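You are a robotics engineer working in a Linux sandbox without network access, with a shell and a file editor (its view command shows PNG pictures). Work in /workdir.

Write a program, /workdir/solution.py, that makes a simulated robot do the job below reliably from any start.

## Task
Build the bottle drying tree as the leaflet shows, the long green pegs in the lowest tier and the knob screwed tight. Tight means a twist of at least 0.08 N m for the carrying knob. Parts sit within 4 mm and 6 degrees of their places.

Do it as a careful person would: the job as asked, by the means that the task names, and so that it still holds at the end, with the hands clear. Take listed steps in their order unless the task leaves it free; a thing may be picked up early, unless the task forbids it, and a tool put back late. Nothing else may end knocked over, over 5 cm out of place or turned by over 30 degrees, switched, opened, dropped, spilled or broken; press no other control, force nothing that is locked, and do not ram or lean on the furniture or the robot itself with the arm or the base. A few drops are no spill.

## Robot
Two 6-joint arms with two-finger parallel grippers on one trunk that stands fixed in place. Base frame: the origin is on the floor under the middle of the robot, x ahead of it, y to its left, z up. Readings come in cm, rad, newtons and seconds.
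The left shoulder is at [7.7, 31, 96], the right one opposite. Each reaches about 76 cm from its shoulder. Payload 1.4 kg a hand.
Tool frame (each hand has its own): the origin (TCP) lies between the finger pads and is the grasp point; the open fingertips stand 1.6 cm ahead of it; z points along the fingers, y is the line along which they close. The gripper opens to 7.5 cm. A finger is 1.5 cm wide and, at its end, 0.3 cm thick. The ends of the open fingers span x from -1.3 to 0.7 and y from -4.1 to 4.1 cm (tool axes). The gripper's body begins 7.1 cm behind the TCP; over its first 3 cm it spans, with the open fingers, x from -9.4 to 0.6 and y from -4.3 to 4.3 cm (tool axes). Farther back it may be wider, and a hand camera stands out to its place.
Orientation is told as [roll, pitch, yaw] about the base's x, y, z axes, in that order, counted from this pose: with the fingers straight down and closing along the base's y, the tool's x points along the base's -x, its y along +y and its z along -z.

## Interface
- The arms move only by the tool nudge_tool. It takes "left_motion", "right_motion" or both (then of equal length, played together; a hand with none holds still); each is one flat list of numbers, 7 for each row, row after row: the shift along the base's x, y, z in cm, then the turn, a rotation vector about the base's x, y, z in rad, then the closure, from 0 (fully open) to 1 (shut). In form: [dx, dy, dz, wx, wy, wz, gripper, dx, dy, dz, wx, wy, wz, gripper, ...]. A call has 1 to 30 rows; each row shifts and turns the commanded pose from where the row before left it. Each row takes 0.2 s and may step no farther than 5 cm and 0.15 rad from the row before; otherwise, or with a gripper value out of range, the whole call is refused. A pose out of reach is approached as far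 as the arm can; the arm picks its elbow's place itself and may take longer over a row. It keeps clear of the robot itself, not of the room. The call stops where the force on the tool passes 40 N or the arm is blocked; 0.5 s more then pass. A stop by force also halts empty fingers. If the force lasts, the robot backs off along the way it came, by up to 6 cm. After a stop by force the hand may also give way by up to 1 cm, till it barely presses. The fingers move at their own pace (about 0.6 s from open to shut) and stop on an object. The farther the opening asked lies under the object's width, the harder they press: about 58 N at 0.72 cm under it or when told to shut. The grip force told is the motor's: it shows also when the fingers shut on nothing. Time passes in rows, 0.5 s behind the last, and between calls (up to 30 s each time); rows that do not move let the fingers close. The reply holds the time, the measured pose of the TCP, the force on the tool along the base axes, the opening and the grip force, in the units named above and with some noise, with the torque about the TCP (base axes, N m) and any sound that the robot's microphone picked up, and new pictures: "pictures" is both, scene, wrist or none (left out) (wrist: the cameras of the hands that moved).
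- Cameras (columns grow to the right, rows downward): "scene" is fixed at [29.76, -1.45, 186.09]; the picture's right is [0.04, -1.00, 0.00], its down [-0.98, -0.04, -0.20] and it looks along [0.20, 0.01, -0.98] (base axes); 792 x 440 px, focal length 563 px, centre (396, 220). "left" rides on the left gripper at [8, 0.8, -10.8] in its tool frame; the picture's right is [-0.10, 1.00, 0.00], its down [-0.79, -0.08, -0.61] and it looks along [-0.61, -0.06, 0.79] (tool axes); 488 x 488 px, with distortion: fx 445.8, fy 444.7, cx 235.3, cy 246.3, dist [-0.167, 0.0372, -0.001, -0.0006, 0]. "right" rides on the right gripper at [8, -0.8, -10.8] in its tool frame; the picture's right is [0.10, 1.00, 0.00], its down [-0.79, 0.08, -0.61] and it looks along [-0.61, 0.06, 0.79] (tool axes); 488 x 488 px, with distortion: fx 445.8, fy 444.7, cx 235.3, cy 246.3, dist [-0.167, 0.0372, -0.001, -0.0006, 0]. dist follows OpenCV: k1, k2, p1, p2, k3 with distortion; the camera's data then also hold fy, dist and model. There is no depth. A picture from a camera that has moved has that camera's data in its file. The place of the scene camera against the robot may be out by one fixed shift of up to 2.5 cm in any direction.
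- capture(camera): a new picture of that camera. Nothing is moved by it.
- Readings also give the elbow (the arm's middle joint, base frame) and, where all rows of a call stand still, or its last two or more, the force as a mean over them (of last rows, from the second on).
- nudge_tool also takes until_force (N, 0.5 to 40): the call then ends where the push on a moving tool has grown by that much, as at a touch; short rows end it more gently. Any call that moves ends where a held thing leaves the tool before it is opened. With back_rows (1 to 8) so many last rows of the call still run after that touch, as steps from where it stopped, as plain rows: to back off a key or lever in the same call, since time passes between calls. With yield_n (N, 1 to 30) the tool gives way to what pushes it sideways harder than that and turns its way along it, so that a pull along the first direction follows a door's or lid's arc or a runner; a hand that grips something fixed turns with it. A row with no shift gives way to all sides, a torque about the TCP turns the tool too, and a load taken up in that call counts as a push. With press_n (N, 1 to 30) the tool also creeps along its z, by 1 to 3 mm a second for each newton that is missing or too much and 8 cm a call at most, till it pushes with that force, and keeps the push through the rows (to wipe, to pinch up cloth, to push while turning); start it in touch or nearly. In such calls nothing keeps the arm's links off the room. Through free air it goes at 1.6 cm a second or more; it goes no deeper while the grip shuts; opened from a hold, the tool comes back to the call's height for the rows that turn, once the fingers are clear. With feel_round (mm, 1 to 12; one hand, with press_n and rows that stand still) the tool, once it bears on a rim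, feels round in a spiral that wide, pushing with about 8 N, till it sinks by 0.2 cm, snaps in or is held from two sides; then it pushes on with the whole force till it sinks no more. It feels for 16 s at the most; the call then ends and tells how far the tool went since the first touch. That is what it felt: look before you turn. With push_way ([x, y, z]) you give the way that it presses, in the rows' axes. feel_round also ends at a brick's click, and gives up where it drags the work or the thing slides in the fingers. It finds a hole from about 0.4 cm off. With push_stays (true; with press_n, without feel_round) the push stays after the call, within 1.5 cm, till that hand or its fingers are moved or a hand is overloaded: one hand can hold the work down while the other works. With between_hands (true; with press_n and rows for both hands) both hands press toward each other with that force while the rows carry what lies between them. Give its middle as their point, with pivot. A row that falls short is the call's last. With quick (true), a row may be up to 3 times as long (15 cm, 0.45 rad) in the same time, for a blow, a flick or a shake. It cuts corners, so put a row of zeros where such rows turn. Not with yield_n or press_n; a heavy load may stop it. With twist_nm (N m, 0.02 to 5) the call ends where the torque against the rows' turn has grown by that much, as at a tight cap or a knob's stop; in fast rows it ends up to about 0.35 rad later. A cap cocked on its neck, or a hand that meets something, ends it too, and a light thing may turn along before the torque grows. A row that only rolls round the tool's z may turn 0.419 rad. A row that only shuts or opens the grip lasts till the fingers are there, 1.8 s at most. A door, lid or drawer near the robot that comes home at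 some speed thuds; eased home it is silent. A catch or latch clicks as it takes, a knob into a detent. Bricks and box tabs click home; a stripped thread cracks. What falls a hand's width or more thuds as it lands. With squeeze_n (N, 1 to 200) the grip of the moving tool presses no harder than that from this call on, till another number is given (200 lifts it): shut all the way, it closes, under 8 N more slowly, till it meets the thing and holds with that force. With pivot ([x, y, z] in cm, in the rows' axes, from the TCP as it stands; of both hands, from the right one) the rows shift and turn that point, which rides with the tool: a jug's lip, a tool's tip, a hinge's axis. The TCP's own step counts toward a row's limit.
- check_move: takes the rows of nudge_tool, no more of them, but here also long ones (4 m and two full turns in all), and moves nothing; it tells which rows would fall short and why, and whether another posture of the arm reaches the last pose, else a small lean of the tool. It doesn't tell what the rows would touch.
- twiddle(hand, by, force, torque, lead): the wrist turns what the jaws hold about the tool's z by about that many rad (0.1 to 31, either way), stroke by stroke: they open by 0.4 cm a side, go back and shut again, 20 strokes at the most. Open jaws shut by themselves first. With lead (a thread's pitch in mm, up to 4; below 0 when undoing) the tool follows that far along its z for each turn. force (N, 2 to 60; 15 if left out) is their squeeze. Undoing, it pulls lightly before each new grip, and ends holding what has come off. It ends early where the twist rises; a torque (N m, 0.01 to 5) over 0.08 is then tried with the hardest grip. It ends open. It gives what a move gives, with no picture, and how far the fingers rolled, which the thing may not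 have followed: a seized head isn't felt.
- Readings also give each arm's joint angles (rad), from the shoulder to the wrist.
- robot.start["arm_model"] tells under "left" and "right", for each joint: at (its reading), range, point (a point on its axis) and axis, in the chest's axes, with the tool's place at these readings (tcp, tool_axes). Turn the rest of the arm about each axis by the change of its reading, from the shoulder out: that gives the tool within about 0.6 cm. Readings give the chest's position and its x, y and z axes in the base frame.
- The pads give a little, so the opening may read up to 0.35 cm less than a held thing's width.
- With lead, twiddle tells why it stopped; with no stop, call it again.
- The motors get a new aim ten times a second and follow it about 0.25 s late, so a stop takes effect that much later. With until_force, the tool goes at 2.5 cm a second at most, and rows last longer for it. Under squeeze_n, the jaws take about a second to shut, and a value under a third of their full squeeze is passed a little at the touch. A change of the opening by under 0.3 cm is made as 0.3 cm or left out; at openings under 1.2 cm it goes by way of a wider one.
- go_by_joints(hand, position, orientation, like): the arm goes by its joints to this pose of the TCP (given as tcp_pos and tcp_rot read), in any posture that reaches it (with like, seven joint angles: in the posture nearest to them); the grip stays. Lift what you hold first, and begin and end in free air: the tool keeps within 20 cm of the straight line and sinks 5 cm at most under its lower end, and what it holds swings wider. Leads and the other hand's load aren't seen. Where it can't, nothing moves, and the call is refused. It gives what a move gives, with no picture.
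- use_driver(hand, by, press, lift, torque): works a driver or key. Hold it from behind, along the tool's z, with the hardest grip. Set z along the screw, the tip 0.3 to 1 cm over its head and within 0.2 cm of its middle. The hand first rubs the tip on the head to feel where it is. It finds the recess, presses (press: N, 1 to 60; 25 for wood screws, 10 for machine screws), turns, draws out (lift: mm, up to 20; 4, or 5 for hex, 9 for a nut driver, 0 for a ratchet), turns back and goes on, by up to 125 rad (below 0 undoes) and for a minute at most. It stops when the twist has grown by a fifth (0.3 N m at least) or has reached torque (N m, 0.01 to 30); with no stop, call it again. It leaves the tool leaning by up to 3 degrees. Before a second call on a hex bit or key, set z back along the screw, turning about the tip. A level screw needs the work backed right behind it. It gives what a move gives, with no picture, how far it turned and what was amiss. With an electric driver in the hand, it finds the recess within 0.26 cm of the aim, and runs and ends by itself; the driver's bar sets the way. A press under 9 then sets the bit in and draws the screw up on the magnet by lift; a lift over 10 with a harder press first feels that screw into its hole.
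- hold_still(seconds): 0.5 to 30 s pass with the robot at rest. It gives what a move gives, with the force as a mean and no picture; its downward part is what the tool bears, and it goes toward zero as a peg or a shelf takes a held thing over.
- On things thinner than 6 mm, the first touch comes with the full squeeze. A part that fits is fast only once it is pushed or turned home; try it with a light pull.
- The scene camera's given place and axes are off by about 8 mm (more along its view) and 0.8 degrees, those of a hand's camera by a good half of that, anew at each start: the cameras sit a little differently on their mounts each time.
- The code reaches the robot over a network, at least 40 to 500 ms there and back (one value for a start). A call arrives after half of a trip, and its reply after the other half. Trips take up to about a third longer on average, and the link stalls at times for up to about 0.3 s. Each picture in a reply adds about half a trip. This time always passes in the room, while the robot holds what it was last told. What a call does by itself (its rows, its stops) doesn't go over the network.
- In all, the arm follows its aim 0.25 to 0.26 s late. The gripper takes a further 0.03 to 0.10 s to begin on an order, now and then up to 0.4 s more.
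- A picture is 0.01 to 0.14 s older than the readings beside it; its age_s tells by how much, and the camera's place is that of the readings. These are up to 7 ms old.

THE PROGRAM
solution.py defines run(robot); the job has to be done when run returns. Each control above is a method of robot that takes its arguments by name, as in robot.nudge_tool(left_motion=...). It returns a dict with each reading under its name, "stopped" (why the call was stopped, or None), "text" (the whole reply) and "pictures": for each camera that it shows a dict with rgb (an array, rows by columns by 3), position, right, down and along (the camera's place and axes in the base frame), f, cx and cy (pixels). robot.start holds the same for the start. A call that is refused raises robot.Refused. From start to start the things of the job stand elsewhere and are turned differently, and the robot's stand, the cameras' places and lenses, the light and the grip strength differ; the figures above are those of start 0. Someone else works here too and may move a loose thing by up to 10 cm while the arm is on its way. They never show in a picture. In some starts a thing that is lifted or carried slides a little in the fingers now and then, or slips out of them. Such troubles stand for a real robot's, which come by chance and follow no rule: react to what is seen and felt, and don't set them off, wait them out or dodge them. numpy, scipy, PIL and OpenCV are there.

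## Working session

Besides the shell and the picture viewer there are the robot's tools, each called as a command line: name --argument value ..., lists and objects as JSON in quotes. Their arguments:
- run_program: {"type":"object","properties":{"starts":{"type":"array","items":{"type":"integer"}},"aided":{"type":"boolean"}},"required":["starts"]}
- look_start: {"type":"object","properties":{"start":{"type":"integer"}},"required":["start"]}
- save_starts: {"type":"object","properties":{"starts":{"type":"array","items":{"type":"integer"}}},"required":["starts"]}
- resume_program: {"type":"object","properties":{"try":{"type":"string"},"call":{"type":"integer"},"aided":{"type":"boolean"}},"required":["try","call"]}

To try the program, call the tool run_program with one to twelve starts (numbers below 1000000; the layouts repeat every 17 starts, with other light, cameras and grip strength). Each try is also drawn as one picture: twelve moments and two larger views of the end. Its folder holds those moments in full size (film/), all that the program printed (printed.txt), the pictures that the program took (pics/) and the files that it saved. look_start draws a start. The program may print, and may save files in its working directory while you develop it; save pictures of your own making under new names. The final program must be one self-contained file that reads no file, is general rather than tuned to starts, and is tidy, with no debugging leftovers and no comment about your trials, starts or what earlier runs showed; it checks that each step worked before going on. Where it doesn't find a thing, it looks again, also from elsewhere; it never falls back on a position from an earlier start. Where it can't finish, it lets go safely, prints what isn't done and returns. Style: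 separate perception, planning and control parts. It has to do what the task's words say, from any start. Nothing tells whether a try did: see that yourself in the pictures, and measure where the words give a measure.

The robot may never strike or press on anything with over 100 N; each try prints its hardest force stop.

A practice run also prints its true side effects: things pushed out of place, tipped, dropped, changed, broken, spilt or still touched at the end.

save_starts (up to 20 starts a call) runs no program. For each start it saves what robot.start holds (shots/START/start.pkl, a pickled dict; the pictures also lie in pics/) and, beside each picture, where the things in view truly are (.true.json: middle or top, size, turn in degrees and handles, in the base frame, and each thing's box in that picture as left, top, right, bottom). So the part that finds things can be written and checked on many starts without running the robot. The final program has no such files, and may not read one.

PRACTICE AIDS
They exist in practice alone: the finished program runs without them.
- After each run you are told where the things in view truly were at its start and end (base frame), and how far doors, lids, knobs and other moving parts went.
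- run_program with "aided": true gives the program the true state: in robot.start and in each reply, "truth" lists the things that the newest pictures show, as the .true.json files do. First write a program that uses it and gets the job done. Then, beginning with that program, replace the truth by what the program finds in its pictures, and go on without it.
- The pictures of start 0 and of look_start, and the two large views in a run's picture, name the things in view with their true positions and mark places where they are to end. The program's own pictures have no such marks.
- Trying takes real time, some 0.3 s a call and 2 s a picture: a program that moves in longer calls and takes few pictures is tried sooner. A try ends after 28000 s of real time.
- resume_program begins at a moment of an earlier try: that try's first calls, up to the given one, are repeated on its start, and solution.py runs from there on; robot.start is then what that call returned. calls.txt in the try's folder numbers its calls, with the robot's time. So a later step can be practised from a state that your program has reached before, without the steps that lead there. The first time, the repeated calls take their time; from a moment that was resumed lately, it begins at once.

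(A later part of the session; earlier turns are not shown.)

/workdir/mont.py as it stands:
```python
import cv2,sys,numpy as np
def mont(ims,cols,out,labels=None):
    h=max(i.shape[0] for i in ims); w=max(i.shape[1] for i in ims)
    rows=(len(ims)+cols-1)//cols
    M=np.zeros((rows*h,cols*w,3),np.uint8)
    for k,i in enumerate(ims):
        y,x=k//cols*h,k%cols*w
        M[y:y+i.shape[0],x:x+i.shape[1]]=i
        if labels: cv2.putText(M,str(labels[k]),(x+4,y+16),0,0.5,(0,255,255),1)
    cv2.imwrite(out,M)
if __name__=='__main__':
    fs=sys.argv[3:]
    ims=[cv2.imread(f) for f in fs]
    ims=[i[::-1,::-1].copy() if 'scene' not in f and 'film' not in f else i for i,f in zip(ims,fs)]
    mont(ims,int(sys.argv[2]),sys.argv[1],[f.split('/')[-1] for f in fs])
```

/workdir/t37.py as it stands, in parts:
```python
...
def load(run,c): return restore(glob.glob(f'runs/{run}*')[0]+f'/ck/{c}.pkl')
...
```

run_program --starts '[1000,1001,1002,1003,1004,1005,1006,1007,1008,1009]' --aided false

```text
start 1000: the program ran to its end; ended at 1895 s after 757 calls; force stops 0; side effects: none; picture: runs/032_start1000/film.png
truly, at the start (base frame, cm): drip dish middle [61.5, 7.0, 76.7], turned -90.0 degrees; tree tier middle [72.7, 28.6, 78.7], turned 76.0 degrees; long bottle peg middle [47.3, -24.7, 81.3], turned -97.0 degrees; long bottle peg middle [47.9, -20.1, 81.3], turned -97.0 degrees; long bottle peg middle [53.7, 33.8, 81.3], turned -94.0 degrees; long bottle peg middle [53.4, 29.2, 81.3], turned -94.0 degrees; tree tier middle [61.7, 47.4, 78.7], turned -139.0 degrees; short bottle peg middle [42.6, -24.1, 79.5], turned -97.0 degrees; short bottle peg middle [43.2, -19.5, 79.5], turned -97.0 degrees; short bottle peg middle [43.8, -14.9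, 79.5], turned -97.0 degrees; short bottle peg middle [48.5, -15.6, 79.5], turned -97.0 degrees; top tier middle [67.8, -12.6, 78.4], turned 83.0 degrees; short bottle peg middle [48.3, 24.9, 79.5], turned -94.0 degrees; short bottle peg middle [48.6, 29.5, 79.5], turned -94.0 degrees; short bottle peg middle [48.9, 34.1, 79.5], turned -94.0 degrees; short bottle peg middle [53.1, 24.6, 79.5], turned -94.0 degrees
truly, at the end (base frame, cm): drip dish middle [50.2, 2.5, 76.7], turned -37.0 degrees; tree tier middle [50.2, 2.5, 89.7], turned 5.0 degrees; long bottle peg middle [45.9, -3.0, 84.1], turned 29.0 degrees; long bottle peg middle [55.7, -1.8, 84.1], turned -115.0 degrees; long bottle peg middle [44.7, 6.8, 84.1], turned -83.0 degrees; long bottle peg middle [54.5, 8.1, 84.1], turned -122.0 degrees; tree tier middle [50.2, 2.5, 82.2], turned -128.0 degrees; short bottle peg middle [46.4, -1.9, 97.8], turned -170.0 degrees; short bottle peg middle [45.8, 6.4, 97.8], turned 62.0 degrees; short bottle peg middle [54.0, 7.0, 97.8], turned 88.0 degrees; short bottle peg middle [44.4, 2.0, 90.3], turned -98.0 degrees; top tier middle [50.2, 2.5, 96.9], turned -41.0 degrees; short bottle peg middle [50.8, -3.3, 90.3], turned 157.0 degrees; short bottle peg middle [54.7, -1.3, 97.8], turned 73.0 degrees; short bottle peg middle [56.1, 3.1, 90.3], turned 120.0 degrees; short bottle peg middle [49.7, 8.4, 90.3], turned -165.0 degrees
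The knob has been turned home with a twist of 0.27 N m.
The tree is built and the knob is tight.

start 1001: the program ran to its end; ended at 1987 s after 778 calls; force stops 0; side effects: none; picture: runs/032_start1001/film.png
truly, at the start (base frame, cm): drip dish middle [60.6, 0.4, 76.7], turned -89.0 degrees; tree tier middle [59.5, 22.0, 78.7], turned -64.0 degrees; long bottle peg middle [42.1, -19.1, 81.3], turned -96.0 degrees; long bottle peg middle [42.6, -14.5, 81.3], turned -96.0 degrees; long bottle peg middle [43.4, 34.3, 81.3], turned -75.0 degrees; long bottle peg middle [44.5, 29.8, 81.3], turned -75.0 degrees; tree tier middle [61.0, 40.1, 78.7], turned 37.0 degrees; short bottle peg middle [37.3, -18.6, 79.5], turned -96.0 degrees; top tier middle [64.7, -21.2, 78.4], turned 26.0 degrees; short bottle peg middle [41.0, 24.1, 79.5], turned -75.0 degrees; short bottle peg middle [39.9, 28.6, 79.5], turned -75.0 degrees; short bottle peg middle [38.7, 33.0, 79.5], turned -75.0 degrees; short bottle peg middle [45.7, 25.4, 79.5], turned -75.0 degrees; carrying knob middle [60.5, -31.6, 75.7], turned -90.0 degrees; peg block middle [40.2, -14.3, 75.6], turned -96.0 degrees; peg block middle [42.2, 29.2, 75.6], turned -75.0 degrees
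truly, at the end (base frame, cm): drip dish middle [54.0, 6.7, 76.7], turned 120.0 degrees; tree tier middle [54.0, 6.7, 89.7], turned -108.0 degrees; long bottle peg middle [47.9, 3.4, 84.1], turned 174.0 degrees; long bottle peg middle [50.6, 12.8, 84.1], turned 53.0 degrees; long bottle peg middle [57.5, 0.5, 84.1], turned 125.0 degrees; long bottle peg middle [60.2, 10.1, 84.1], turned 125.0 degrees; tree tier middle [54.0, 6.7, 82.2], turned -151.0 degrees; short bottle peg middle [48.8, 4.0, 97.8], turned 168.0 degrees; short bottle peg middle [51.4, 11.9, 97.8], turned 40.0 degrees; short bottle peg middle [59.3, 9.3, 97.8], turned 75.0 degrees; short bottle peg middle [48.5, 8.4, 90.3], turned -140.0 degrees; top tier middle [54.0, 6.7, 96.9], turned -153.0 degrees; short bottle peg middle [59.6, 4.8, 90.3], turned -132.0 degrees; short bottle peg middle [52.2, 1.1, 90.3], turned 138.0 degrees; short bottle peg middle [56.7, 1.4, 97.8], turned 59.0 degrees; short bottle peg middle [55.8, 12.2, 90.3], turned -173.0 degrees
The knob has been turned home with a twist of 0.22 N m.
The tree is built and the knob is tight.

start 1002: the program ran to its end; ended at 1765 s after 748 calls; force stops 0; side effects: none; picture: runs/032_start1002/film.png
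truly, at the start (base frame, cm): drip dish middle [53.1, 8.3, 76.7], turned 22.0 degrees; tree tier middle [76.9, 27.8, 78.7], turned -99.0 degrees; long bottle peg middle [51.8, -29.0, 81.3], turned -98.0 degrees; long bottle peg middle [52.5, -24.5, 81.3], turned -98.0 degrees; long bottle peg middle [44.5, 40.2, 81.3], turned -89.0 degrees; long bottle peg middle [44.6, 35.6, 81.3], turned -89.0 degrees; tree tier middle [58.1, 43.8, 78.7], turned 71.0 degrees; short bottle peg middle [47.0, -28.3, 79.5], turned -98.0 degrees; short bottle peg middle [47.7, -23.8, 79.5], turned -98.0 degrees; short bottle peg middle [48.4, -19.2, 79.5], turned -98.0 degrees; short bottle peg middle [53.1, -19.9, 79.5], turned -98.0 degrees; top tier middle [62.9, -25.4, 78.4], turned -7.0 degrees; short bottle peg middle [39.9, 30.9, 79.5], turned -89.0 degrees; short bottle peg middle [39.8, 35.5, 79.5], turned -89.0 degrees; short bottle peg middle [39.7, 40.1, 79.5], turned -89.0 degrees; short bottle peg middle [44.7, 31.0, 79.5], turned -89.0 degrees
truly, at the end (base frame, cm): drip dish middle [51.2, 1.4, 76.7], turned 68.0 degrees; tree tier middle [51.2, 1.4, 89.7], turned -160.0 degrees; long bottle peg middle [57.6, -1.5, 84.1], turned -63.0 degrees; long bottle peg middle [48.4, -5.0, 84.1], turned -48.0 degrees; long bottle peg middle [44.8, 4.2, 84.1], turned -110.0 degrees; long bottle peg middle [54.1, 7.8, 84.1], turned -95.0 degrees; tree tier middle [51.2, 1.4, 82.2], turned 66.0 degrees; short bottle peg middle [48.6, -3.8, 97.8], turned -129.0 degrees; short bottle peg middle [46.0, 4.0, 97.8], turned 177.0 degrees; short bottle peg middle [53.2, -4.1, 90.3], turned -154.0 degrees; short bottle peg middle [45.7, -0.6, 90.3], turned -64.0 degrees; top tier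 middle [51.3, 1.4, 96.9], turned -27.0 degrees; short bottle peg middle [56.5, -1.2, 97.8], turned 177.0 degrees; short bottle peg middle [53.9, 6.6, 97.8], turned 144.0 degrees; short bottle peg middle [56.8, 3.4, 90.3], turned 134.0 degrees; short bottle peg middle [49.3, 6.9, 90.3], turned -119.0 degrees
The knob has been turned home with a twist of 0.19 N m.
The tree is built and the knob is tight.

start 1003: the program ran to its end; ended at 1841 s after 764 calls; force stops 0; side effects: none; picture: runs/032_start1003/film.png
truly, at the start (base frame, cm): drip dish middle [56.1, -7.5, 76.7], turned 72.0 degrees; tree tier middle [69.5, 17.6, 78.7], turned -54.0 degrees; long bottle peg middle [53.5, -36.5, 81.3], turned -75.0 degrees; long bottle peg middle [52.4, -32.1, 81.3], turned -75.0 degrees; long bottle peg middle [51.6, 22.1, 81.3], turned -84.0 degrees; long bottle peg middle [52.1, 17.5, 81.3], turned -84.0 degrees; tree tier middle [56.8, 36.3, 78.7], turned 174.0 degrees; short bottle peg middle [48.9, -37.7, 79.5], turned -75.0 degrees; short bottle peg middle [47.7, -33.3, 79.5], turned -75.0 degrees; short bottle peg middle [46.6, -28.8, 79.5], turned -75.0 degrees; short bottle peg middle [51.2, -27.6, 79.5], turned -75.0 degrees; top tier middle [80.9, -36.1, 78.4], turned 134.0 degrees; short bottle peg middle [47.8, 12.4, 79.5], turned -84.0 degrees; short bottle peg middle [47.3, 17.0, 79.5], turned -84.0 degrees; short bottle peg middle [46.8, 21.5, 79.5], turned -84.0 degrees; short bottle peg middle [52.6, 12.9, 79.5], turned -84.0 degrees
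truly, at the end (base frame, cm): drip dish middle [52.1, -3.3, 76.7], turned -155.0 degrees; tree tier middle [52.2, -3.3, 89.7], turned 157.0 degrees; long bottle peg middle [58.6, -0.6, 84.1], turned 106.0 degrees; long bottle peg middle [49.3, 3.2, 84.1], turned 120.0 degrees; long bottle peg middle [45.7, -6.0, 84.1], turned 46.0 degrees; long bottle peg middle [54.9, -9.7, 84.1], turned 52.0 degrees; tree tier middle [52.1, -3.3, 82.2], turned -67.0 degrees; short bottle peg middle [46.8, -1.0, 90.3], turned -142.0 degrees; short bottle peg middle [50.1, 2.2, 97.8], turned -153.0 degrees; short bottle peg middle [46.7, -5.3, 97.8], turned -153.0 degrees; short bottle peg middle [54.5, 2.1, 90.3], turned 115.0 degrees; top tier middle [52.2, -3.3, 96.9], turned 110.0 degrees; short bottle peg middle [57.6, -1.2, 97.8], turned 132.0 degrees; short bottle peg middle [54.2, -8.7, 97.8], turned 127.0 degrees; short bottle peg middle [49.8, -8.6, 90.3], turned 90.0 degrees; short bottle peg middle [57.5, -5.6, 90.3], turned 77.0 degrees
The knob has been turned home with a twist of 0.24 N m.
The tree is built and the knob is tight.

start 1004: the program ran to its end; ended at 1876 s after 760 calls; force stops 0; side effects: none; picture: runs/032_start1004/film.png
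truly, at the start (base frame, cm): drip dish middle [58.5, 0.8, 76.7], turned 94.0 degrees; tree tier middle [73.7, 22.8, 78.7], turned -14.0 degrees; long bottle peg middle [42.5, -28.3, 81.3], turned -124.0 degrees; long bottle peg middle [45.1, -24.4, 81.3], turned -124.0 degrees; long bottle peg middle [48.4, 32.1, 81.3], turned -99.0 degrees; long bottle peg middle [47.7, 27.5, 81.3], turned -99.0 degrees; tree tier middle [71.7, 36.2, 78.7], turned -6.0 degrees; short bottle peg middle [38.5, -25.6, 79.5], turned -124.0 degrees; short bottle peg middle [41.1, -21.8, 79.5], turned -124.0 degrees; short bottle peg middle [43.6, -17.9, 79.5], turned -124.0 degrees; short bottle peg middle [47.6, -20.6, 79.5], turned -124.0 degrees; top tier middle [66.9, -20.2, 78.4], turned -94.0 degrees; short bottle peg middle [42.2, 23.7, 79.5], turned -99.0 degrees; short bottle peg middle [42.9, 28.3, 79.5], turned -99.0 degrees; short bottle peg middle [43.6, 32.8, 79.5], turned -99.0 degrees; short bottle peg middle [47.0, 23.0, 79.5], turned -99.0 degrees
truly, at the end (base frame, cm): drip dish middle [50.4, 1.1, 76.7], turned 131.0 degrees; tree tier middle [50.4, 1.1, 89.7], turned -97.0 degrees; long bottle peg middle [44.9, -3.3, 84.1], turned 0.0 degrees; long bottle peg middle [45.9, 6.5, 84.1], turned -116.0 degrees; long bottle peg middle [55.9, 5.5, 84.1], turned -152.0 degrees; tree tier middle [50.4, 1.1, 82.2], turned 39.0 degrees; short bottle peg middle [45.7, -2.4, 97.8], turned 168.0 degrees; short bottle peg middle [46.9, 5.8, 97.8], turned 43.0 degrees; short bottle peg middle [55.1, 4.5, 97.8], turned 75.0 degrees; short bottle peg middle [44.6, 1.9, 90.3], turned -139.0 degrees; top tier middle [50.4, 1.1, 96.9], turned 126.0 degrees; short bottle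 peg middle [53.8, -3.7, 97.8], turned 49.0 degrees; short bottle peg middle [49.7, -4.7, 90.3], turned 17.0 degrees; short bottle peg middle [56.2, 0.3, 90.3], turned 96.0 degrees; short bottle peg middle [51.1, 6.9, 90.3], turned 179.0 degrees; carrying knob middle [50.4, 1.1, 101.7], turned -51.0 degrees
The knob has been turned home with a twist of 0.22 N m.
The tree is built and the knob is tight.

start 1005: the program ran to its end; ended at 1718 s after 758 calls; force stops 0; side effects: none; picture: runs/032_start1005/film.png
truly, at the start (base frame, cm): drip dish middle [59.8, -4.0, 76.7], turned -92.0 degrees; tree tier middle [65.7, 19.1, 78.7], turned -18.0 degrees; long bottle peg middle [50.7, -41.1, 81.3], turned -100.0 degrees; long bottle peg middle [51.5, -36.6, 81.3], turned -100.0 degrees; long bottle peg middle [50.6, 26.4, 81.3], turned -88.0 degrees; long bottle peg middle [50.8, 21.8, 81.3], turned -88.0 degrees; tree tier middle [76.7, 36.4, 78.7], turned -66.0 degrees; short bottle peg middle [46.0, -40.3, 79.5], turned -100.0 degrees; short bottle peg middle [46.8, -35.7, 79.5], turned -100.0 degrees; short bottle peg middle [47.6, -31.2, 79.5], turned -100.0 degrees; short bottle peg middle [52.3, -32.1, 79.5], turned -100.0 degrees; top tier middle [63.5, -31.1, 78.4], turned -174.0 degrees; short bottle peg middle [46.2, 17.0, 79.5], turned -88.0 degrees; short bottle peg middle [46.0, 21.6, 79.5], turned -88.0 degrees; short bottle peg middle [45.8, 26.2, 79.5], turned -88.0 degrees; short bottle peg middle [51.0, 17.2, 79.5], turned -88.0 degrees
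truly, at the end (base frame, cm): drip dish middle [51.1, 0.9, 76.7], turned 115.0 degrees; tree tier middle [51.1, 0.9, 82.2], turned -157.0 degrees; long bottle peg middle [48.4, 7.4, 84.1], turned 162.0 degrees; long bottle peg middle [44.7, -1.8, 84.1], turned -163.0 degrees; long bottle peg middle [57.5, 3.7, 84.1], turned 58.0 degrees; long bottle peg middle [53.9, -5.6, 84.1], turned 179.0 degrees; tree tier middle [51.1, 0.9, 89.7], turned 157.0 degrees; short bottle peg middle [49.0, 6.4, 97.8], turned -170.0 degrees; short bottle peg middle [45.6, -1.1, 97.8], turned -166.0 degrees; short bottle peg middle [56.6, 3.0, 97.8], turned 60.0 degrees; short bottle peg middle [45.7, 3.2, 90.3], turned -126.0 degrees; top tier middle [51.1, 0.9, 96.9], turned 20.0 degrees; short bottle peg middle [56.5, -1.4, 90.3], turned -138.0 degrees; short bottle peg middle [48.8, -4.4, 90.3], turned 135.0 degrees; short bottle peg middle [53.1, -4.6, 97.8], turned 49.0 degrees; short bottle peg middle [53.4, 6.3, 90.3], turned -179.0 degrees
The knob has been turned home with a twist of 0.20 N m.
The tree is built and the knob is tight.

start 1006: the program ran to its end; ended at 1740 s after 741 calls; force stops 0; side effects: none; picture: runs/032_start1006/film.png
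truly, at the start (base frame, cm): drip dish middle [65.1, 6.8, 76.7], turned 99.0 degrees; tree tier middle [67.2, 30.6, 78.7], turned -94.0 degrees; long bottle peg middle [49.2, -28.2, 81.3], turned -120.0 degrees; long bottle peg middle [51.4, -24.2, 81.3], turned -120.0 degrees; long bottle peg middle [48.4, 35.4, 81.3], turned -81.0 degrees; long bottle peg middle [49.1, 30.9, 81.3], turned -81.0 degrees; tree tier middle [59.4, 49.8, 78.7], turned -119.0 degrees; short bottle peg middle [45.0, -25.8, 79.5], turned -120.0 degrees; short bottle peg middle [47.3, -21.8, 79.5], turned -120.0 degrees; short bottle peg middle [49.5, -17.8, 79.5], turned -120.0 degrees; short bottle peg middle [53.7, -20.2, 79.5], turned -120.0 degrees; top tier middle [76.3, -16.6, 78.4], turned 105.0 degrees; short bottle peg middle [45.1, 25.6, 79.5], turned -81.0 degrees; short bottle peg middle [44.3, 30.1, 79.5], turned -81.0 degrees; short bottle peg middle [43.6, 34.7, 79.5], turned -81.0 degrees; short bottle peg middle [49.8, 26.3, 79.5], turned -81.0 degrees
truly, at the end (base frame, cm): drip dish middle [49.4, 0.8, 76.7], turned -163.0 degrees; tree tier middle [49.4, 0.8, 89.7], turned -121.0 degrees; long bottle peg middle [56.2, 2.6, 84.1], turned -43.0 degrees; long bottle peg middle [51.3, -6.0, 84.1], turned 5.0 degrees; long bottle peg middle [47.5, 7.5, 84.1], turned -36.0 degrees; long bottle peg middle [42.6, -1.0, 84.1], turned 64.0 degrees; tree tier middle [49.4, 0.8, 82.2], turned -75.0 degrees; short bottle peg middle [50.7, -4.9, 97.8], turned -125.0 degrees; short bottle peg middle [43.7, -0.5, 97.8], turned -132.0 degrees; short bottle peg middle [54.4, -2.3, 90.3], turned -125.0 degrees; short bottle peg middle [46.3, -4.2, 90.3], turned -38.0 degrees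; top tier middle [49.4, 0.8, 96.9], turned 103.0 degrees; short bottle peg middle [52.4, 5.8, 90.3], turned -53.0 degrees; short bottle peg middle [48.2, 6.5, 97.8], turned -84.0 degrees; short bottle peg middle [55.1, 2.0, 97.8], turned -173.0 degrees; short bottle peg middle [44.4, 3.7, 90.3], turned -54.0 degrees
The knob has been turned home with a twist of 0.21 N m.
The tree is built and the knob is tight.

start 1007: the program ran to its end; ended at 1888 s after 761 calls; force stops 0; side effects: none; picture: runs/032_start1007/film.png
truly, at the start (base frame, cm): drip dish middle [44.1, 0.5, 76.7], turned -174.0 degrees; tree tier middle [56.7, 24.9, 78.7], turned 0.0 degrees; long bottle peg middle [46.2, -27.8, 81.3], turned -89.0 degrees; long bottle peg middle [46.1, -23.2, 81.3], turned -89.0 degrees; long bottle peg middle [43.3, 31.6, 81.3], turned -73.0 degrees; long bottle peg middle [44.6, 27.3, 81.3], turned -73.0 degrees; tree tier middle [61.4, 47.1, 78.7], turned 108.0 degrees; short bottle peg middle [41.4, -27.9, 79.5], turned -89.0 degrees; short bottle peg middle [41.3, -23.3, 79.5], turned -89.0 degrees; short bottle peg middle [41.2, -18.7, 79.5], turned -89.0 degrees; short bottle peg middle [46.0, -18.6, 79.5], turned -89.0 degrees; short bottle peg middle [41.4, 21.4, 79.5], turned -73.0 degrees; short bottle peg middle [40.0, 25.8, 79.5], turned -73.0 degrees; short bottle peg middle [38.7, 30.2, 79.5], turned -73.0 degrees; short bottle peg middle [46.0, 22.9, 79.5], turned -73.0 degrees; carrying knob middle [34.8, -29.4, 75.7], turned -79.0 degrees
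truly, at the end (base frame, cm): drip dish middle [49.0, 0.0, 76.7], turned -61.0 degrees; tree tier middle [49.0, 0.0, 82.2], turned 27.0 degrees; long bottle peg middle [55.2, 3.1, 84.1], turned -31.0 degrees; long bottle peg middle [45.7, 6.2, 84.1], turned -24.0 degrees; long bottle peg middle [42.7, -3.2, 84.1], turned 93.0 degrees; tree tier middle [49.0, 0.0, 89.7], turned 160.0 degrees; short bottle peg middle [51.3, -5.4, 97.8], turned -105.0 degrees; short bottle peg middle [43.6, -2.5, 97.8], turned -98.0 degrees; short bottle peg middle [54.5, -2.0, 90.3], turned -103.0 degrees; short bottle peg middle [47.0, -5.6, 90.3], turned 2.0 degrees; top tier middle [49.0, 0.0, 96.9], turned -156.0 degrees; short bottle peg middle [50.9, 5.5, 90.3], turned -26.0 degrees; short bottle peg middle [54.3, 2.4, 97.8], turned -138.0 degrees; short bottle peg middle [43.5, 1.9, 90.3], turned -31.0 degrees; carrying knob middle [49.0, 0.0, 101.7], turned -60.0 degrees; peg block middle [42.2, 26.5, 75.6], turned -71.0 degrees
Setback: the top tier is not seen where it was
The knob has been turned home with a twist of 0.24 N m.
The tree is built and the knob is tight.

start 1008: the program ran to its end; ended at 1790 s after 780 calls; force stops 0; side effects: none; picture: runs/032_start1008/film.png
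truly, at the start (base frame, cm): drip dish middle [57.1, -7.0, 76.7], turned 88.0 degrees; tree tier middle [68.9, 13.5, 78.7], turned -102.0 degrees; long bottle peg middle [55.9, -33.7, 81.3], turned -65.0 degrees; long bottle peg middle [54.0, -29.5, 81.3], turned -65.0 degrees; long bottle peg middle [52.4, 20.6, 81.3], turned -91.0 degrees; long bottle peg middle [52.3, 16.0, 81.3], turned -91.0 degrees; tree tier middle [67.1, 33.4, 78.7], turned 27.0 degrees; short bottle peg middle [51.6, -35.7, 79.5], turned -65.0 degrees; short bottle peg middle [49.6, -31.6, 79.5], turned -65.0 degrees; short bottle peg middle [47.7, -27.4, 79.5], turned -65.0 degrees; short bottle peg middle [52.0, -25.4, 79.5], turned -65.0 degrees; top tier middle [70.2, -33.5, 78.4], turned -98.0 degrees; short bottle peg middle [47.4, 11.5, 79.5], turned -91.0 degrees; short bottle peg middle [47.5, 16.1, 79.5], turned -91.0 degrees; short bottle peg middle [47.6, 20.7, 79.5], turned -91.0 degrees; short bottle peg middle [52.2, 11.4, 79.5], turned -91.0 degrees
truly, at the end (base frame, cm): drip dish middle [50.9, -4.4, 76.7], turned 132.0 degrees; tree tier middle [50.9, -4.4, 89.7], turned 175.0 degrees; long bottle peg middle [45.6, -9.0, 84.1], turned 80.0 degrees; long bottle peg middle [55.5, -9.7, 84.1], turned -38.0 degrees; long bottle peg middle [56.2, 0.2, 84.1], turned -128.0 degrees; long bottle peg middle [46.4, 1.0, 84.1], turned 16.0 degrees; tree tier middle [50.9, -4.4, 82.2], turned 41.0 degrees; short bottle peg middle [50.4, -10.2, 90.3], turned -29.0 degrees; short bottle peg middle [47.1, 0.0, 97.8], turned -126.0 degrees; short bottle peg middle [46.5, -8.3, 97.8], turned -104.0 degrees; short bottle peg middle [45.1, -3.9, 90.3], turned -99.0 degrees;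 top tier middle [50.9, -4.4, 96.9], turned -139.0 degrees; short bottle peg middle [56.7, -4.9, 90.3], turned -136.0 degrees; short bottle peg middle [55.3, -0.6, 97.8], turned -178.0 degrees; short bottle peg middle [54.7, -8.9, 97.8], turned 120.0 degrees; short bottle peg middle [51.4, 1.4, 90.3], turned -172.0 degrees
Setback: the tier is not seen where it was
The knob has been turned home with a twist of 0.24 N m.
The tree is built and the knob is tight.

start 1009: the program ran to its end; ended at 1769 s after 770 calls; force stops 0; side effects: none; picture: runs/032_start1009/film.png
truly, at the start (base frame, cm): drip dish middle [52.1, -2.1, 76.7], turned 176.0 degrees; tree tier middle [74.7, 5.2, 78.7], turned -108.0 degrees; long bottle peg middle [51.4, -30.8, 81.3], turned -72.0 degrees; long bottle peg middle [50.0, -26.4, 81.3], turned -72.0 degrees; long bottle peg middle [48.3, 31.5, 81.3], turned -59.0 degrees; long bottle peg middle [50.7, 27.6, 81.3], turned -59.0 degrees; tree tier middle [72.6, 34.5, 78.7], turned 60.0 degrees; short bottle peg middle [46.8, -32.3, 79.5], turned -72.0 degrees; short bottle peg middle [45.4, -27.9, 79.5], turned -72.0 degrees; short bottle peg middle [44.0, -23.5, 79.5], turned -72.0 degrees; short bottle peg middle [48.6, -22.1, 79.5], turned -72.0 degrees; top tier middle [72.9, -27.6, 78.4], turned -104.0 degrees; short bottle peg middle [49.0, 21.1, 79.5], turned -59.0 degrees; short bottle peg middle [46.6, 25.1, 79.5], turned -59.0 degrees; short bottle peg middle [44.2, 29.0, 79.5], turned -59.0 degrees; short bottle peg middle [53.1, 23.6, 79.5], turned -59.0 degrees
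truly, at the end (base frame, cm): drip dish middle [50.1, 1.9, 76.7], turned -43.0 degrees; tree tier middle [50.1, 1.9, 89.7], turned 88.0 degrees; long bottle peg middle [55.1, 6.8, 84.1], turned 111.0 degrees; long bottle peg middle [45.1, 6.8, 84.1], turned 117.0 degrees; long bottle peg middle [45.2, -3.1, 84.1], turned 122.0 degrees; tree tier middle [50.1, 1.9, 82.2], turned 135.0 degrees; short bottle peg middle [44.3, 2.0, 90.3], turned -123.0 degrees; short bottle peg middle [46.2, 6.3, 97.8], turned -125.0 degrees; short bottle peg middle [45.8, -2.0, 97.8], turned -131.0 degrees; short bottle peg middle [50.3, 7.8, 90.3], turned 133.0 degrees; top tier middle [50.1, 1.9, 96.9], turned -138.0 degrees; short bottle peg middle [50.0, -3.9, 90.3], turned 168.0 degrees; short bottle peg middle [54.5, 5.8, 97.8], turned -176.0 degrees; short bottle peg middle [54.1, -2.4, 97.8], turned -170.0 degrees; short bottle peg middle [56.0, 1.8, 90.3], turned 78.0 degrees; carrying knob middle [50.1, 1.9, 101.7], turned -114.0 degrees
Setback: the white has missed its seat
The knob has been turned home with a twist of 0.27 N m.
The tree is built and the knob is tight.
```

```bash
cd /workdir && ls runs/032_start1004 runs/032_start1004/film && ls runs/032_start1004/pics | tail -6 && python3 -c "
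import cv2
im=cv2.imread('runs/032_start1004/film.png'); print(im.shape)"
```

```text
runs/032_start1004:
calls.txt
film
film.png
pics
printed.txt
solution.py

runs/032_start1004/film:
00_0s.png
01_219s.png
02_474s.png
03_861s.png
04_1273s.png
05_1493s.png
06_1548s.png
07_1629s.png
08_1710s.png
09_1780s.png
10_1808s.png
11_1876s.png
800_left.json
800_left.png
803_right.json
803_right.png
805_right.json
805_right.png
(1000, 1280, 3)
```

View /workdir/runs/032_start1004/film.png

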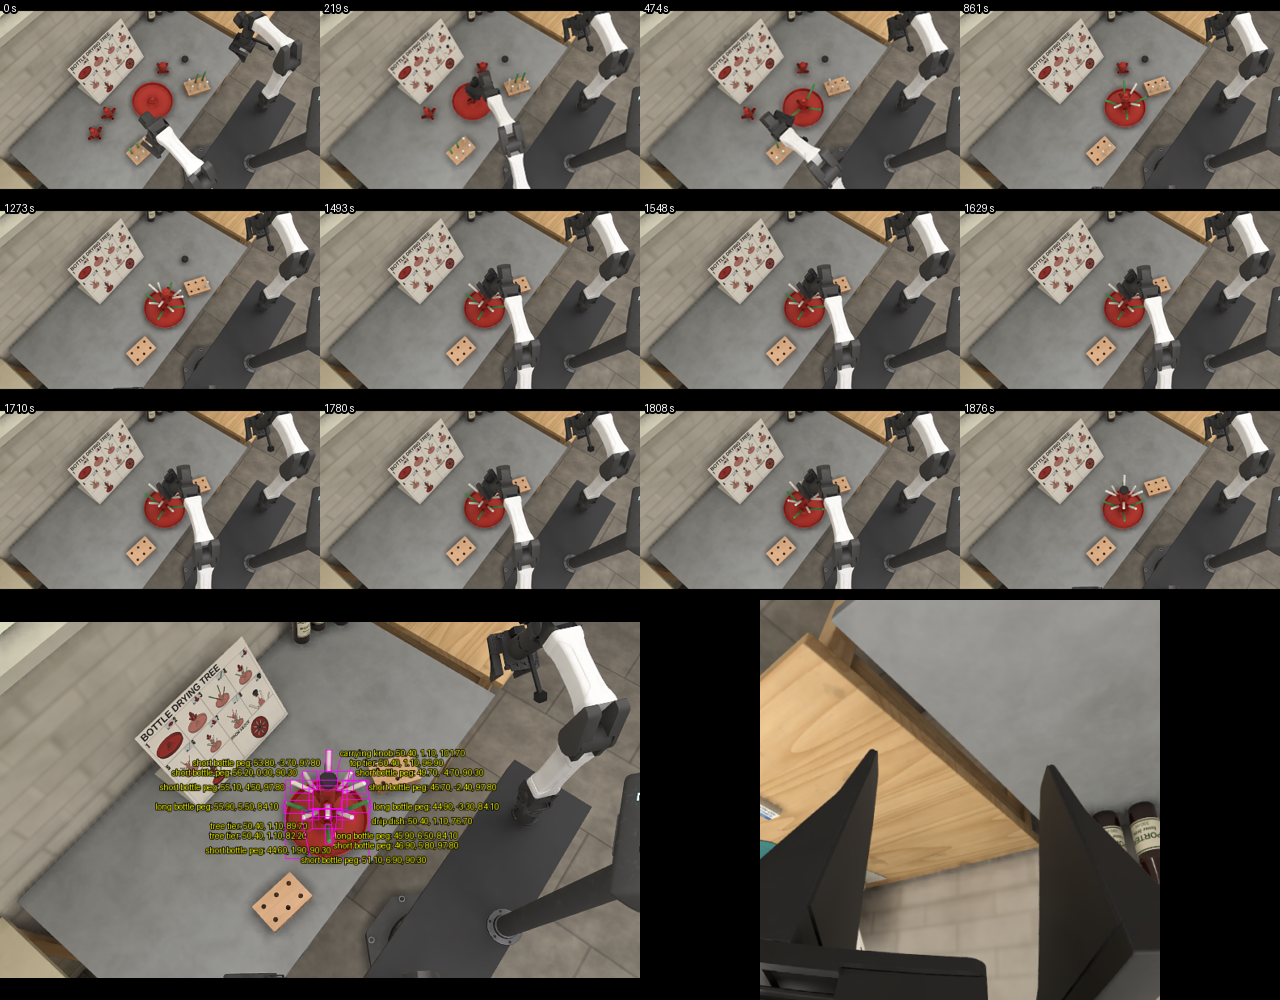

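```bash
cd /workdir && cat > ends.py <<'EOF'
import sys,glob,cv2,numpy as np,json
from mont import mont
ims=[];labs=[]
for run in sorted(glob.glob(f'runs/{sys.argv[1]}*')):
    fs=sorted(glob.glob(run+'/pics/*.png'),key=lambda f:int(f.split('/')[-1].split('_')[0]))
    k=max(i for i,f in enumerate(fs) if 'scene' in f); fs=fs[k+1:]
    def green(f):
        im=cv2.imread(f).astype(int); return ((im[...,1]-np.maximum(im[...,0],im[...,2]))>12).sum()
    for f in (max(fs[:-1],key=green),fs[-1]):
        im=cv2.imread(f)[::-1,::-1]; ims.append(cv2.resize((255*(im/255.)**0.8).astype(np.uint8),(320,320),interpolation=cv2.INTER_AREA)); labs.append(run[-4:]+' '+f.split('/')[-1][:-4])
mont(ims,int(sys.argv[2]) if len(sys.argv)>2 else 4,'v/a.png',labs)
EOF
python3 ends.py 032_
```

```text
(no output)
```

View /workdir/v/a.png

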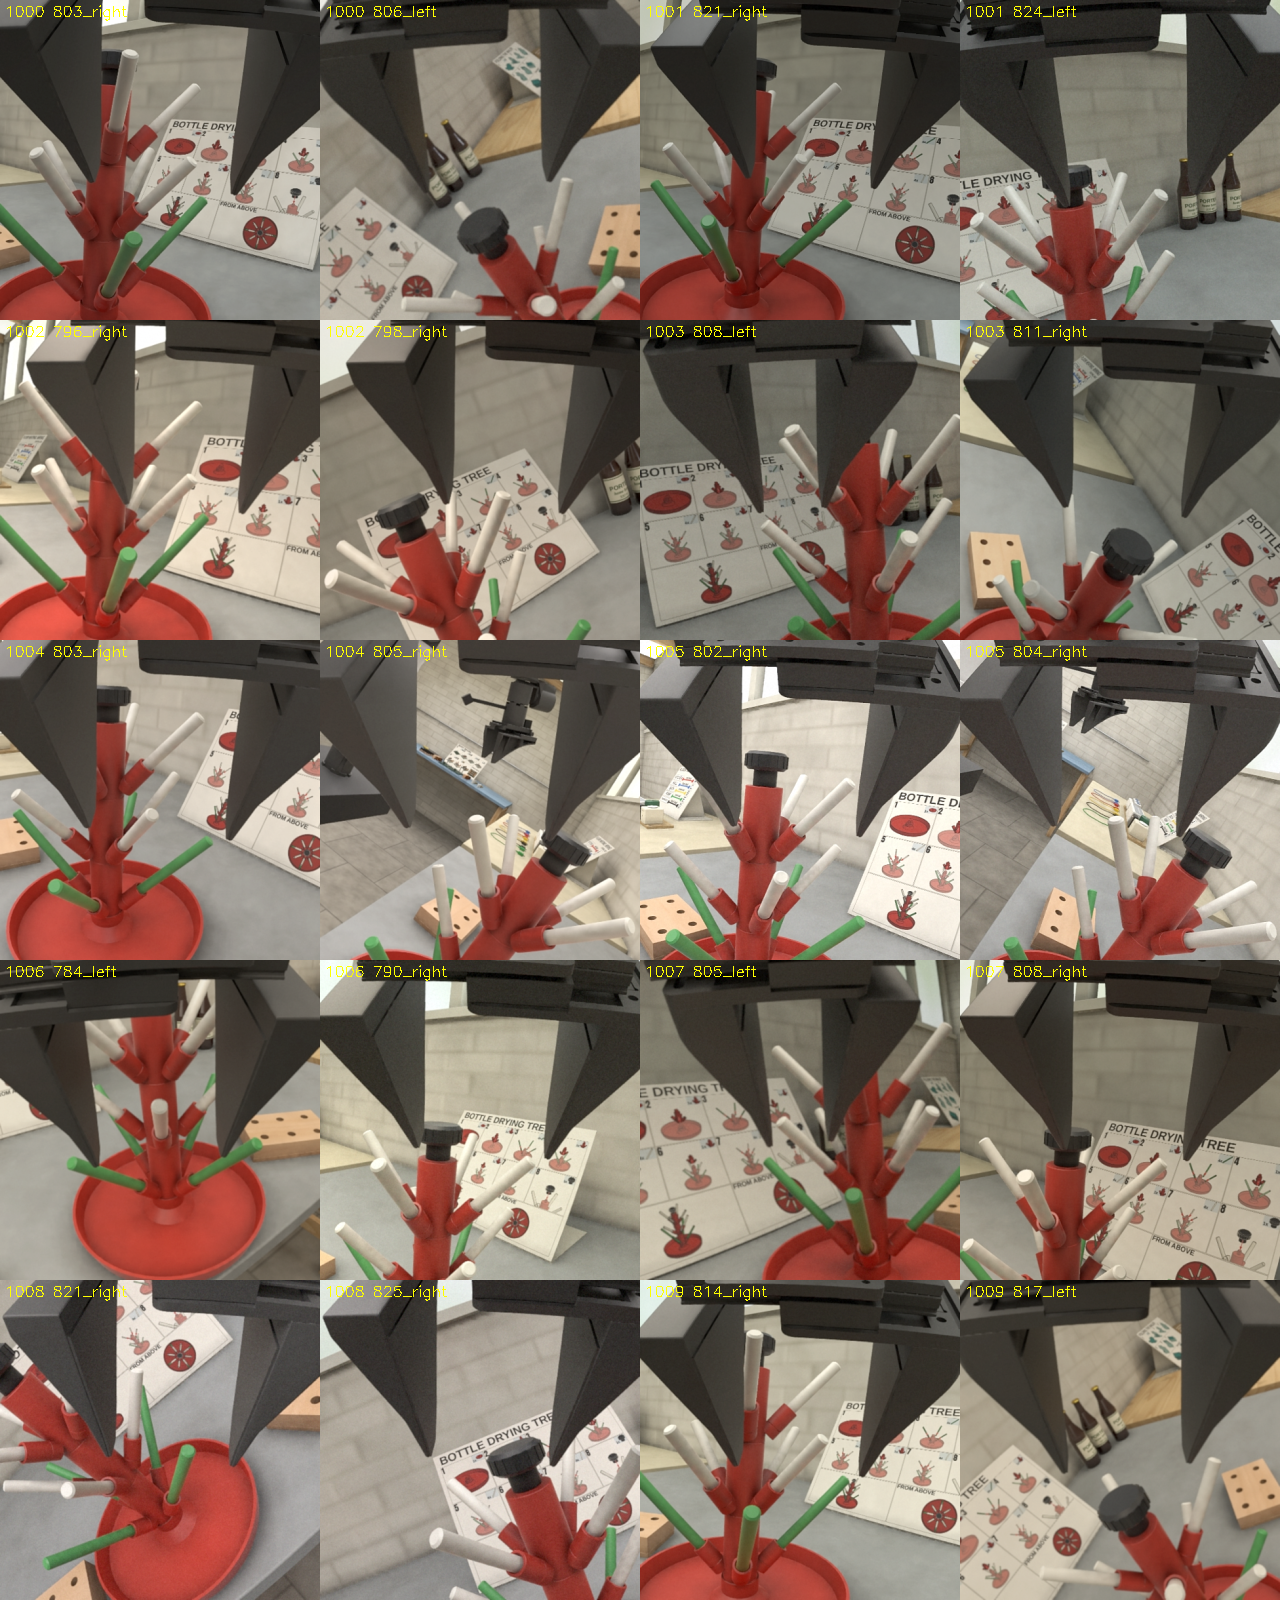

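```bash
cd /workdir && python3 - <<'EOF'
import glob,cv2,numpy as np
from mont import mont
ims=[];labs=[]
for run in ('runs/032_start1007','runs/032_start1009'):
    fs=sorted(glob.glob(run+'/pics/*.png'),key=lambda f:int(f.split('/')[-1].split('_')[0]))
    k=max(i for i,f in enumerate(fs) if 'scene' in f)
    for f in fs[k:][:5]:
        im=cv2.imread(f)
        if 'scene' in f:
            a=im.astype(int); m=(a[...,2]-np.maximum(a[...,0],a[...,1]))>50; y,x=[int(np.median(v)) for v in np.nonzero(m)]
            im=im[max(y-85,0):y+85,max(x-85,0):x+85]
        else: im=im[::-1,::-1]
        ims.append(cv2.resize((255*(im/255.)**0.8).astype(np.uint8),(330,330),interpolation=cv2.INTER_CUBIC)); labs.append(run[-4:]+' '+f.split('/')[-1][:-4])
    while len(ims)%5: ims.append(ims[0]*0); labs.append('')
mont(ims,5,'v/a.png',labs)
EOF
```

```text
(no output)
```

View /workdir/v/a.png

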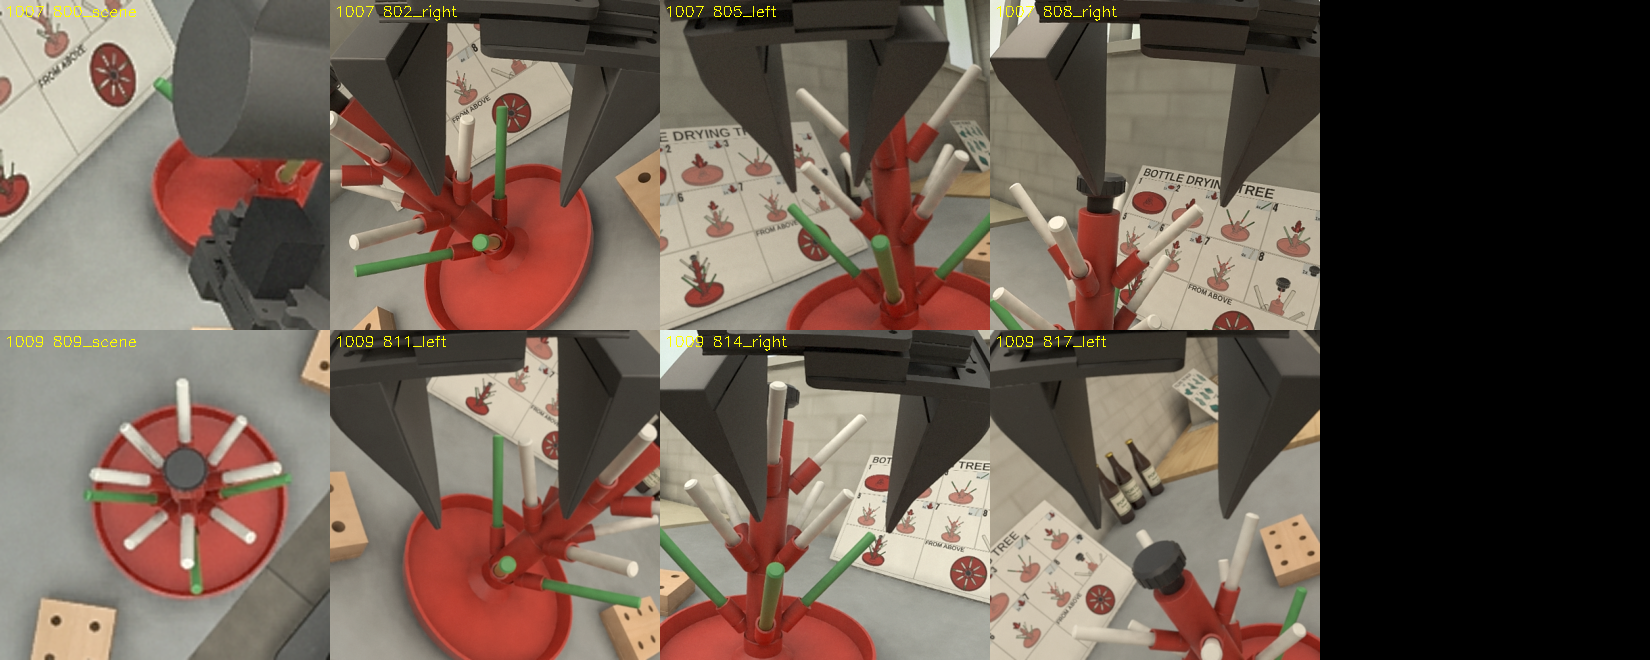

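```bash
cd /workdir && python3 - <<'EOF'
import glob,cv2,numpy as np
from mont import mont
ims=[];labs=[]
def crop(im):
    a=im.astype(int); m=(a[...,2]-np.maximum(a[...,0],a[...,1]))>60; y,x=[int(np.median(v)) for v in np.nonzero(m)]
    return im[max(y-130,0):y+130,max(x-130,0):x+130]
for run in ('runs/032_start1007','runs/032_start1009'):
    fs=sorted(glob.glob(run+'/pics/*.png'),key=lambda f:int(f.split('/')[-1].split('_')[0]))
    sc=[i for i,f in enumerate(fs) if 'scene' in f]
    picks=[fs[sc[-2]+1],fs[sc[-3]+1],fs[sc[-4]+1],fs[sc[-2]],sorted(glob.glob(run+'/film/*.png'))[-1]]
    for f in picks:
        im=cv2.imread(f)
        im=crop(im) if 'scene' in f or 'film' in f else im[::-1,::-1]
        ims.append(cv2.resize((255*(im/255.)**0.8).astype(np.uint8),(330,330),interpolation=cv2.INTER_CUBIC)); labs.append(run[-4:]+' '+f.split('/')[-1][:-4])
mont(ims,5,'v/a.png',labs)
EOF
```

```text
(no output)
```

View /workdir/v/a.png

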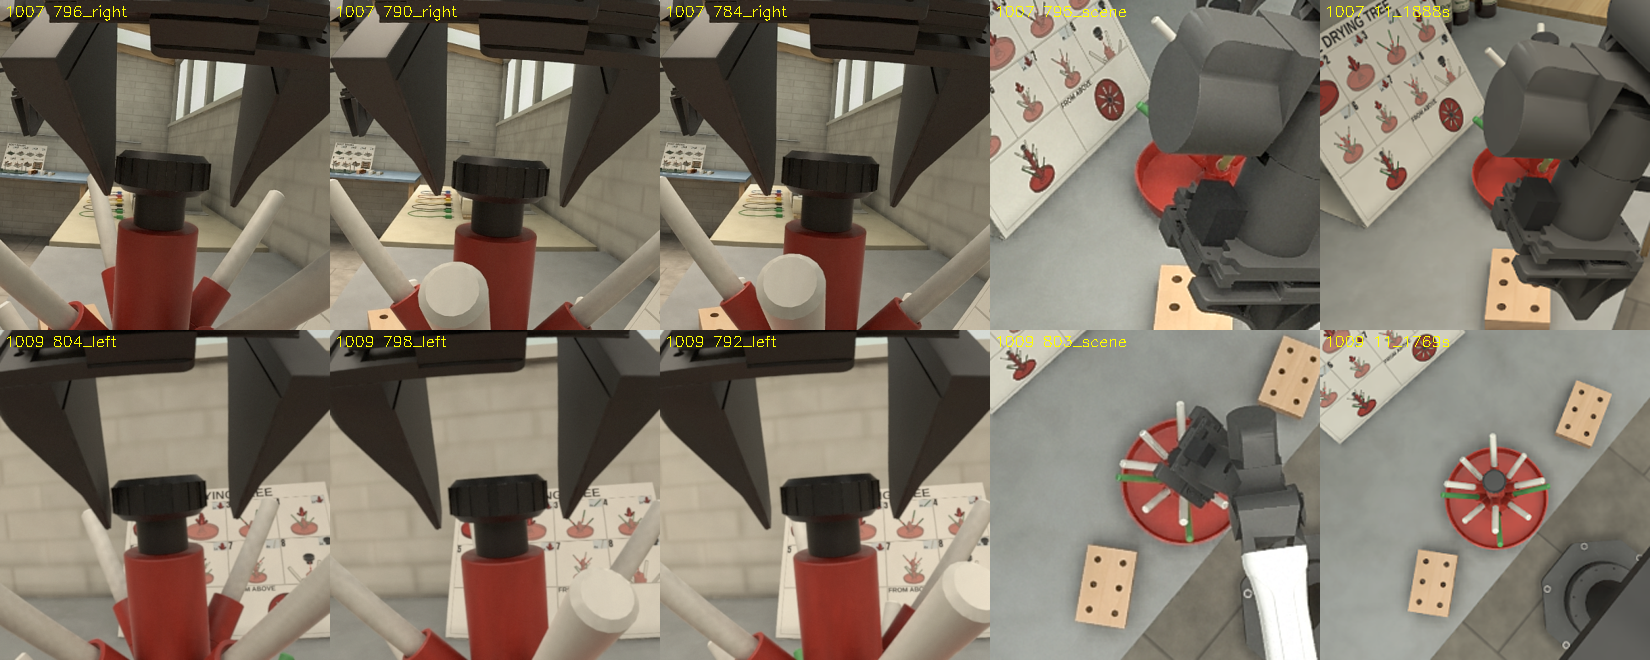

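```bash
cd /workdir && python3 - <<'EOF'
import glob,cv2,numpy as np
from mont import mont
ims=[];labs=[]
for run in ('runs/032_start1007','runs/032_start1009'):
    fs=sorted(glob.glob(run+'/pics/*.png'),key=lambda f:int(f.split('/')[-1].split('_')[0]))[::-1]; n=0
    for f in fs:
        im=cv2.imread(f); a=cv2.GaussianBlur(im,(0,0),1).astype(int); m=((a[...,1]-np.maximum(a[...,0],a[...,2]))>12).astype(np.uint8)
        st=cv2.connectedComponentsWithStats(cv2.dilate(m,np.ones((5,5))))[2][1:]
        if (st[:,4]>(90 if 'scene' in f else 250)).sum()>=4:
            if 'scene' in f:
                y,x=[int(np.median(v)) for v in np.nonzero((a[...,2]-np.maximum(a[...,0],a[...,1]))>60)]; im=im[max(y-90,0):y+90,max(x-90,0):x+90]
            else: im=im[::-1,::-1]
            ims.append(cv2.resize((255*(im/255.)**0.8).astype(np.uint8),(380,380),interpolation=cv2.INTER_CUBIC)); labs.append(run[-4:]+' '+f.split('/')[-1][:-4]); n+=1
            if n==4: break
mont(ims,4,'v/a.png',labs)
EOF
```

```text
(no output)
```

View /workdir/v/a.png

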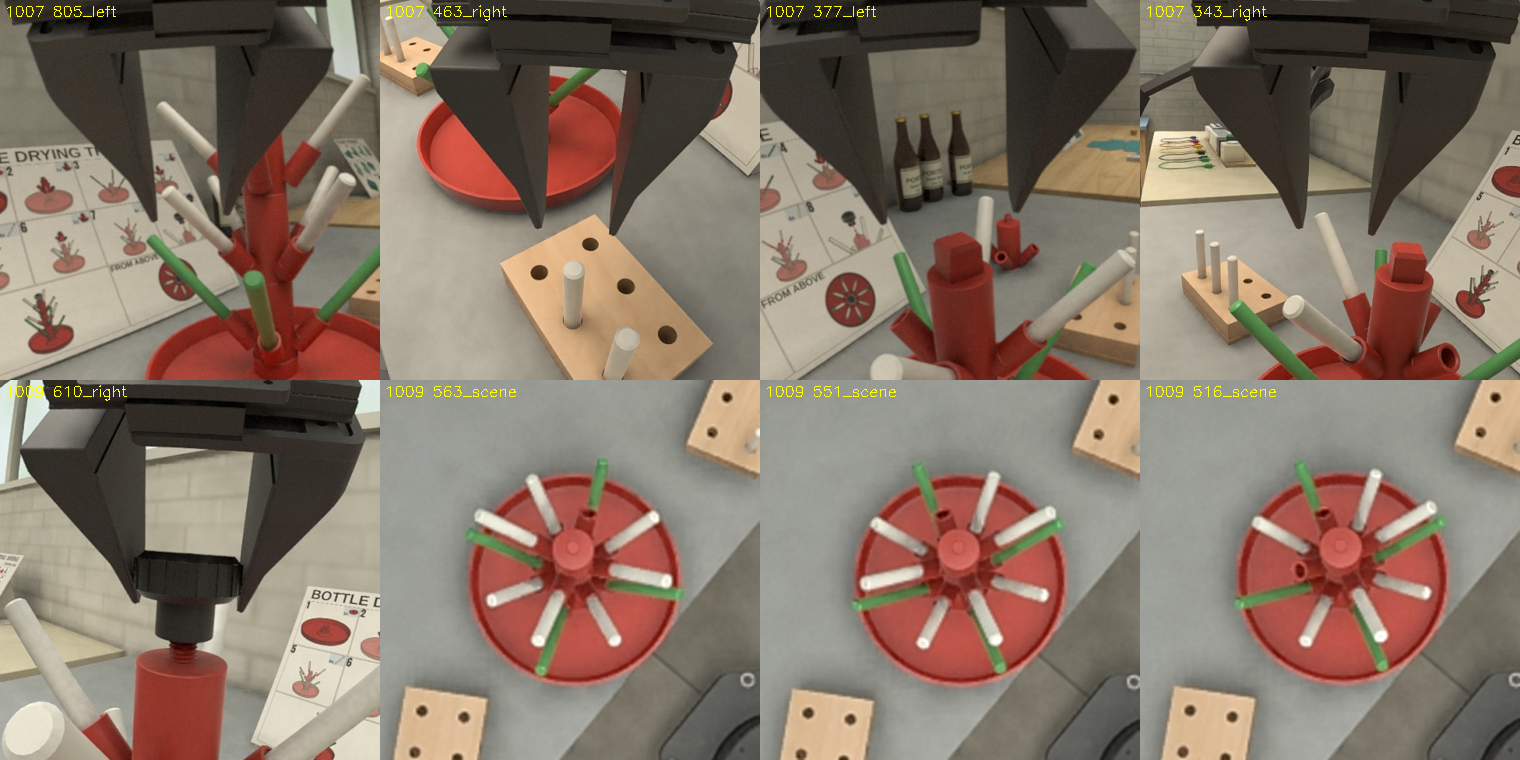

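```bash
cd /workdir && cat > where.py <<'EOF'
import sys,glob,cv2,numpy as np,json
from mont import mont
def show(run,p):
    fs=sorted(glob.glob(f'runs/{run}/pics/*.png'),key=lambda f:int(f.split('/')[-1].split('_')[0])); k=max(i for i,f in enumerate(fs) if 'scene' in f); out=[]
    for f in fs[k+1:]:
        c=json.load(open(f[:-3]+'json')); c=c.get('camera',c) if isinstance(c.get('camera'),dict) else c
        v=np.array([c['right'],c['down'],c['along']])@(np.array(p)-c['position'])
        u=cv2.projectPoints(v[None],np.zeros(3),np.zeros(3),np.array([[c['f'],0,c['cx']],[0,c['fy'],c['cy']],[0,0,1.]]),np.array(c['dist']))[0].ravel()
        if v[2]>0 and (u>0).all() and (u<488).all():
            im=cv2.imread(f); cv2.circle(im,tuple(u.astype(int)),34,(255,0,255),2); out.append((cv2.resize(im[::-1,::-1],(260,260)),run[-4:]+' '+f.split('/')[-1][:-4]))
    return out
if __name__=='__main__':
    o=sum((show(a.split(':')[0],[float(x) for x in a.split(':')[1].split(',')]) for a in sys.argv[1:]),[])
    mont([a for a,b in o],min(6,len(o)),'v/a.png',[b for a,b in o])
EOF
python3 where.py 032_start1007:52.2,-6.2,84.1 032_start1009:55.0,-3.1,84.1; cmp solution.py old/clean1.py
```

```text
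(no output)
```

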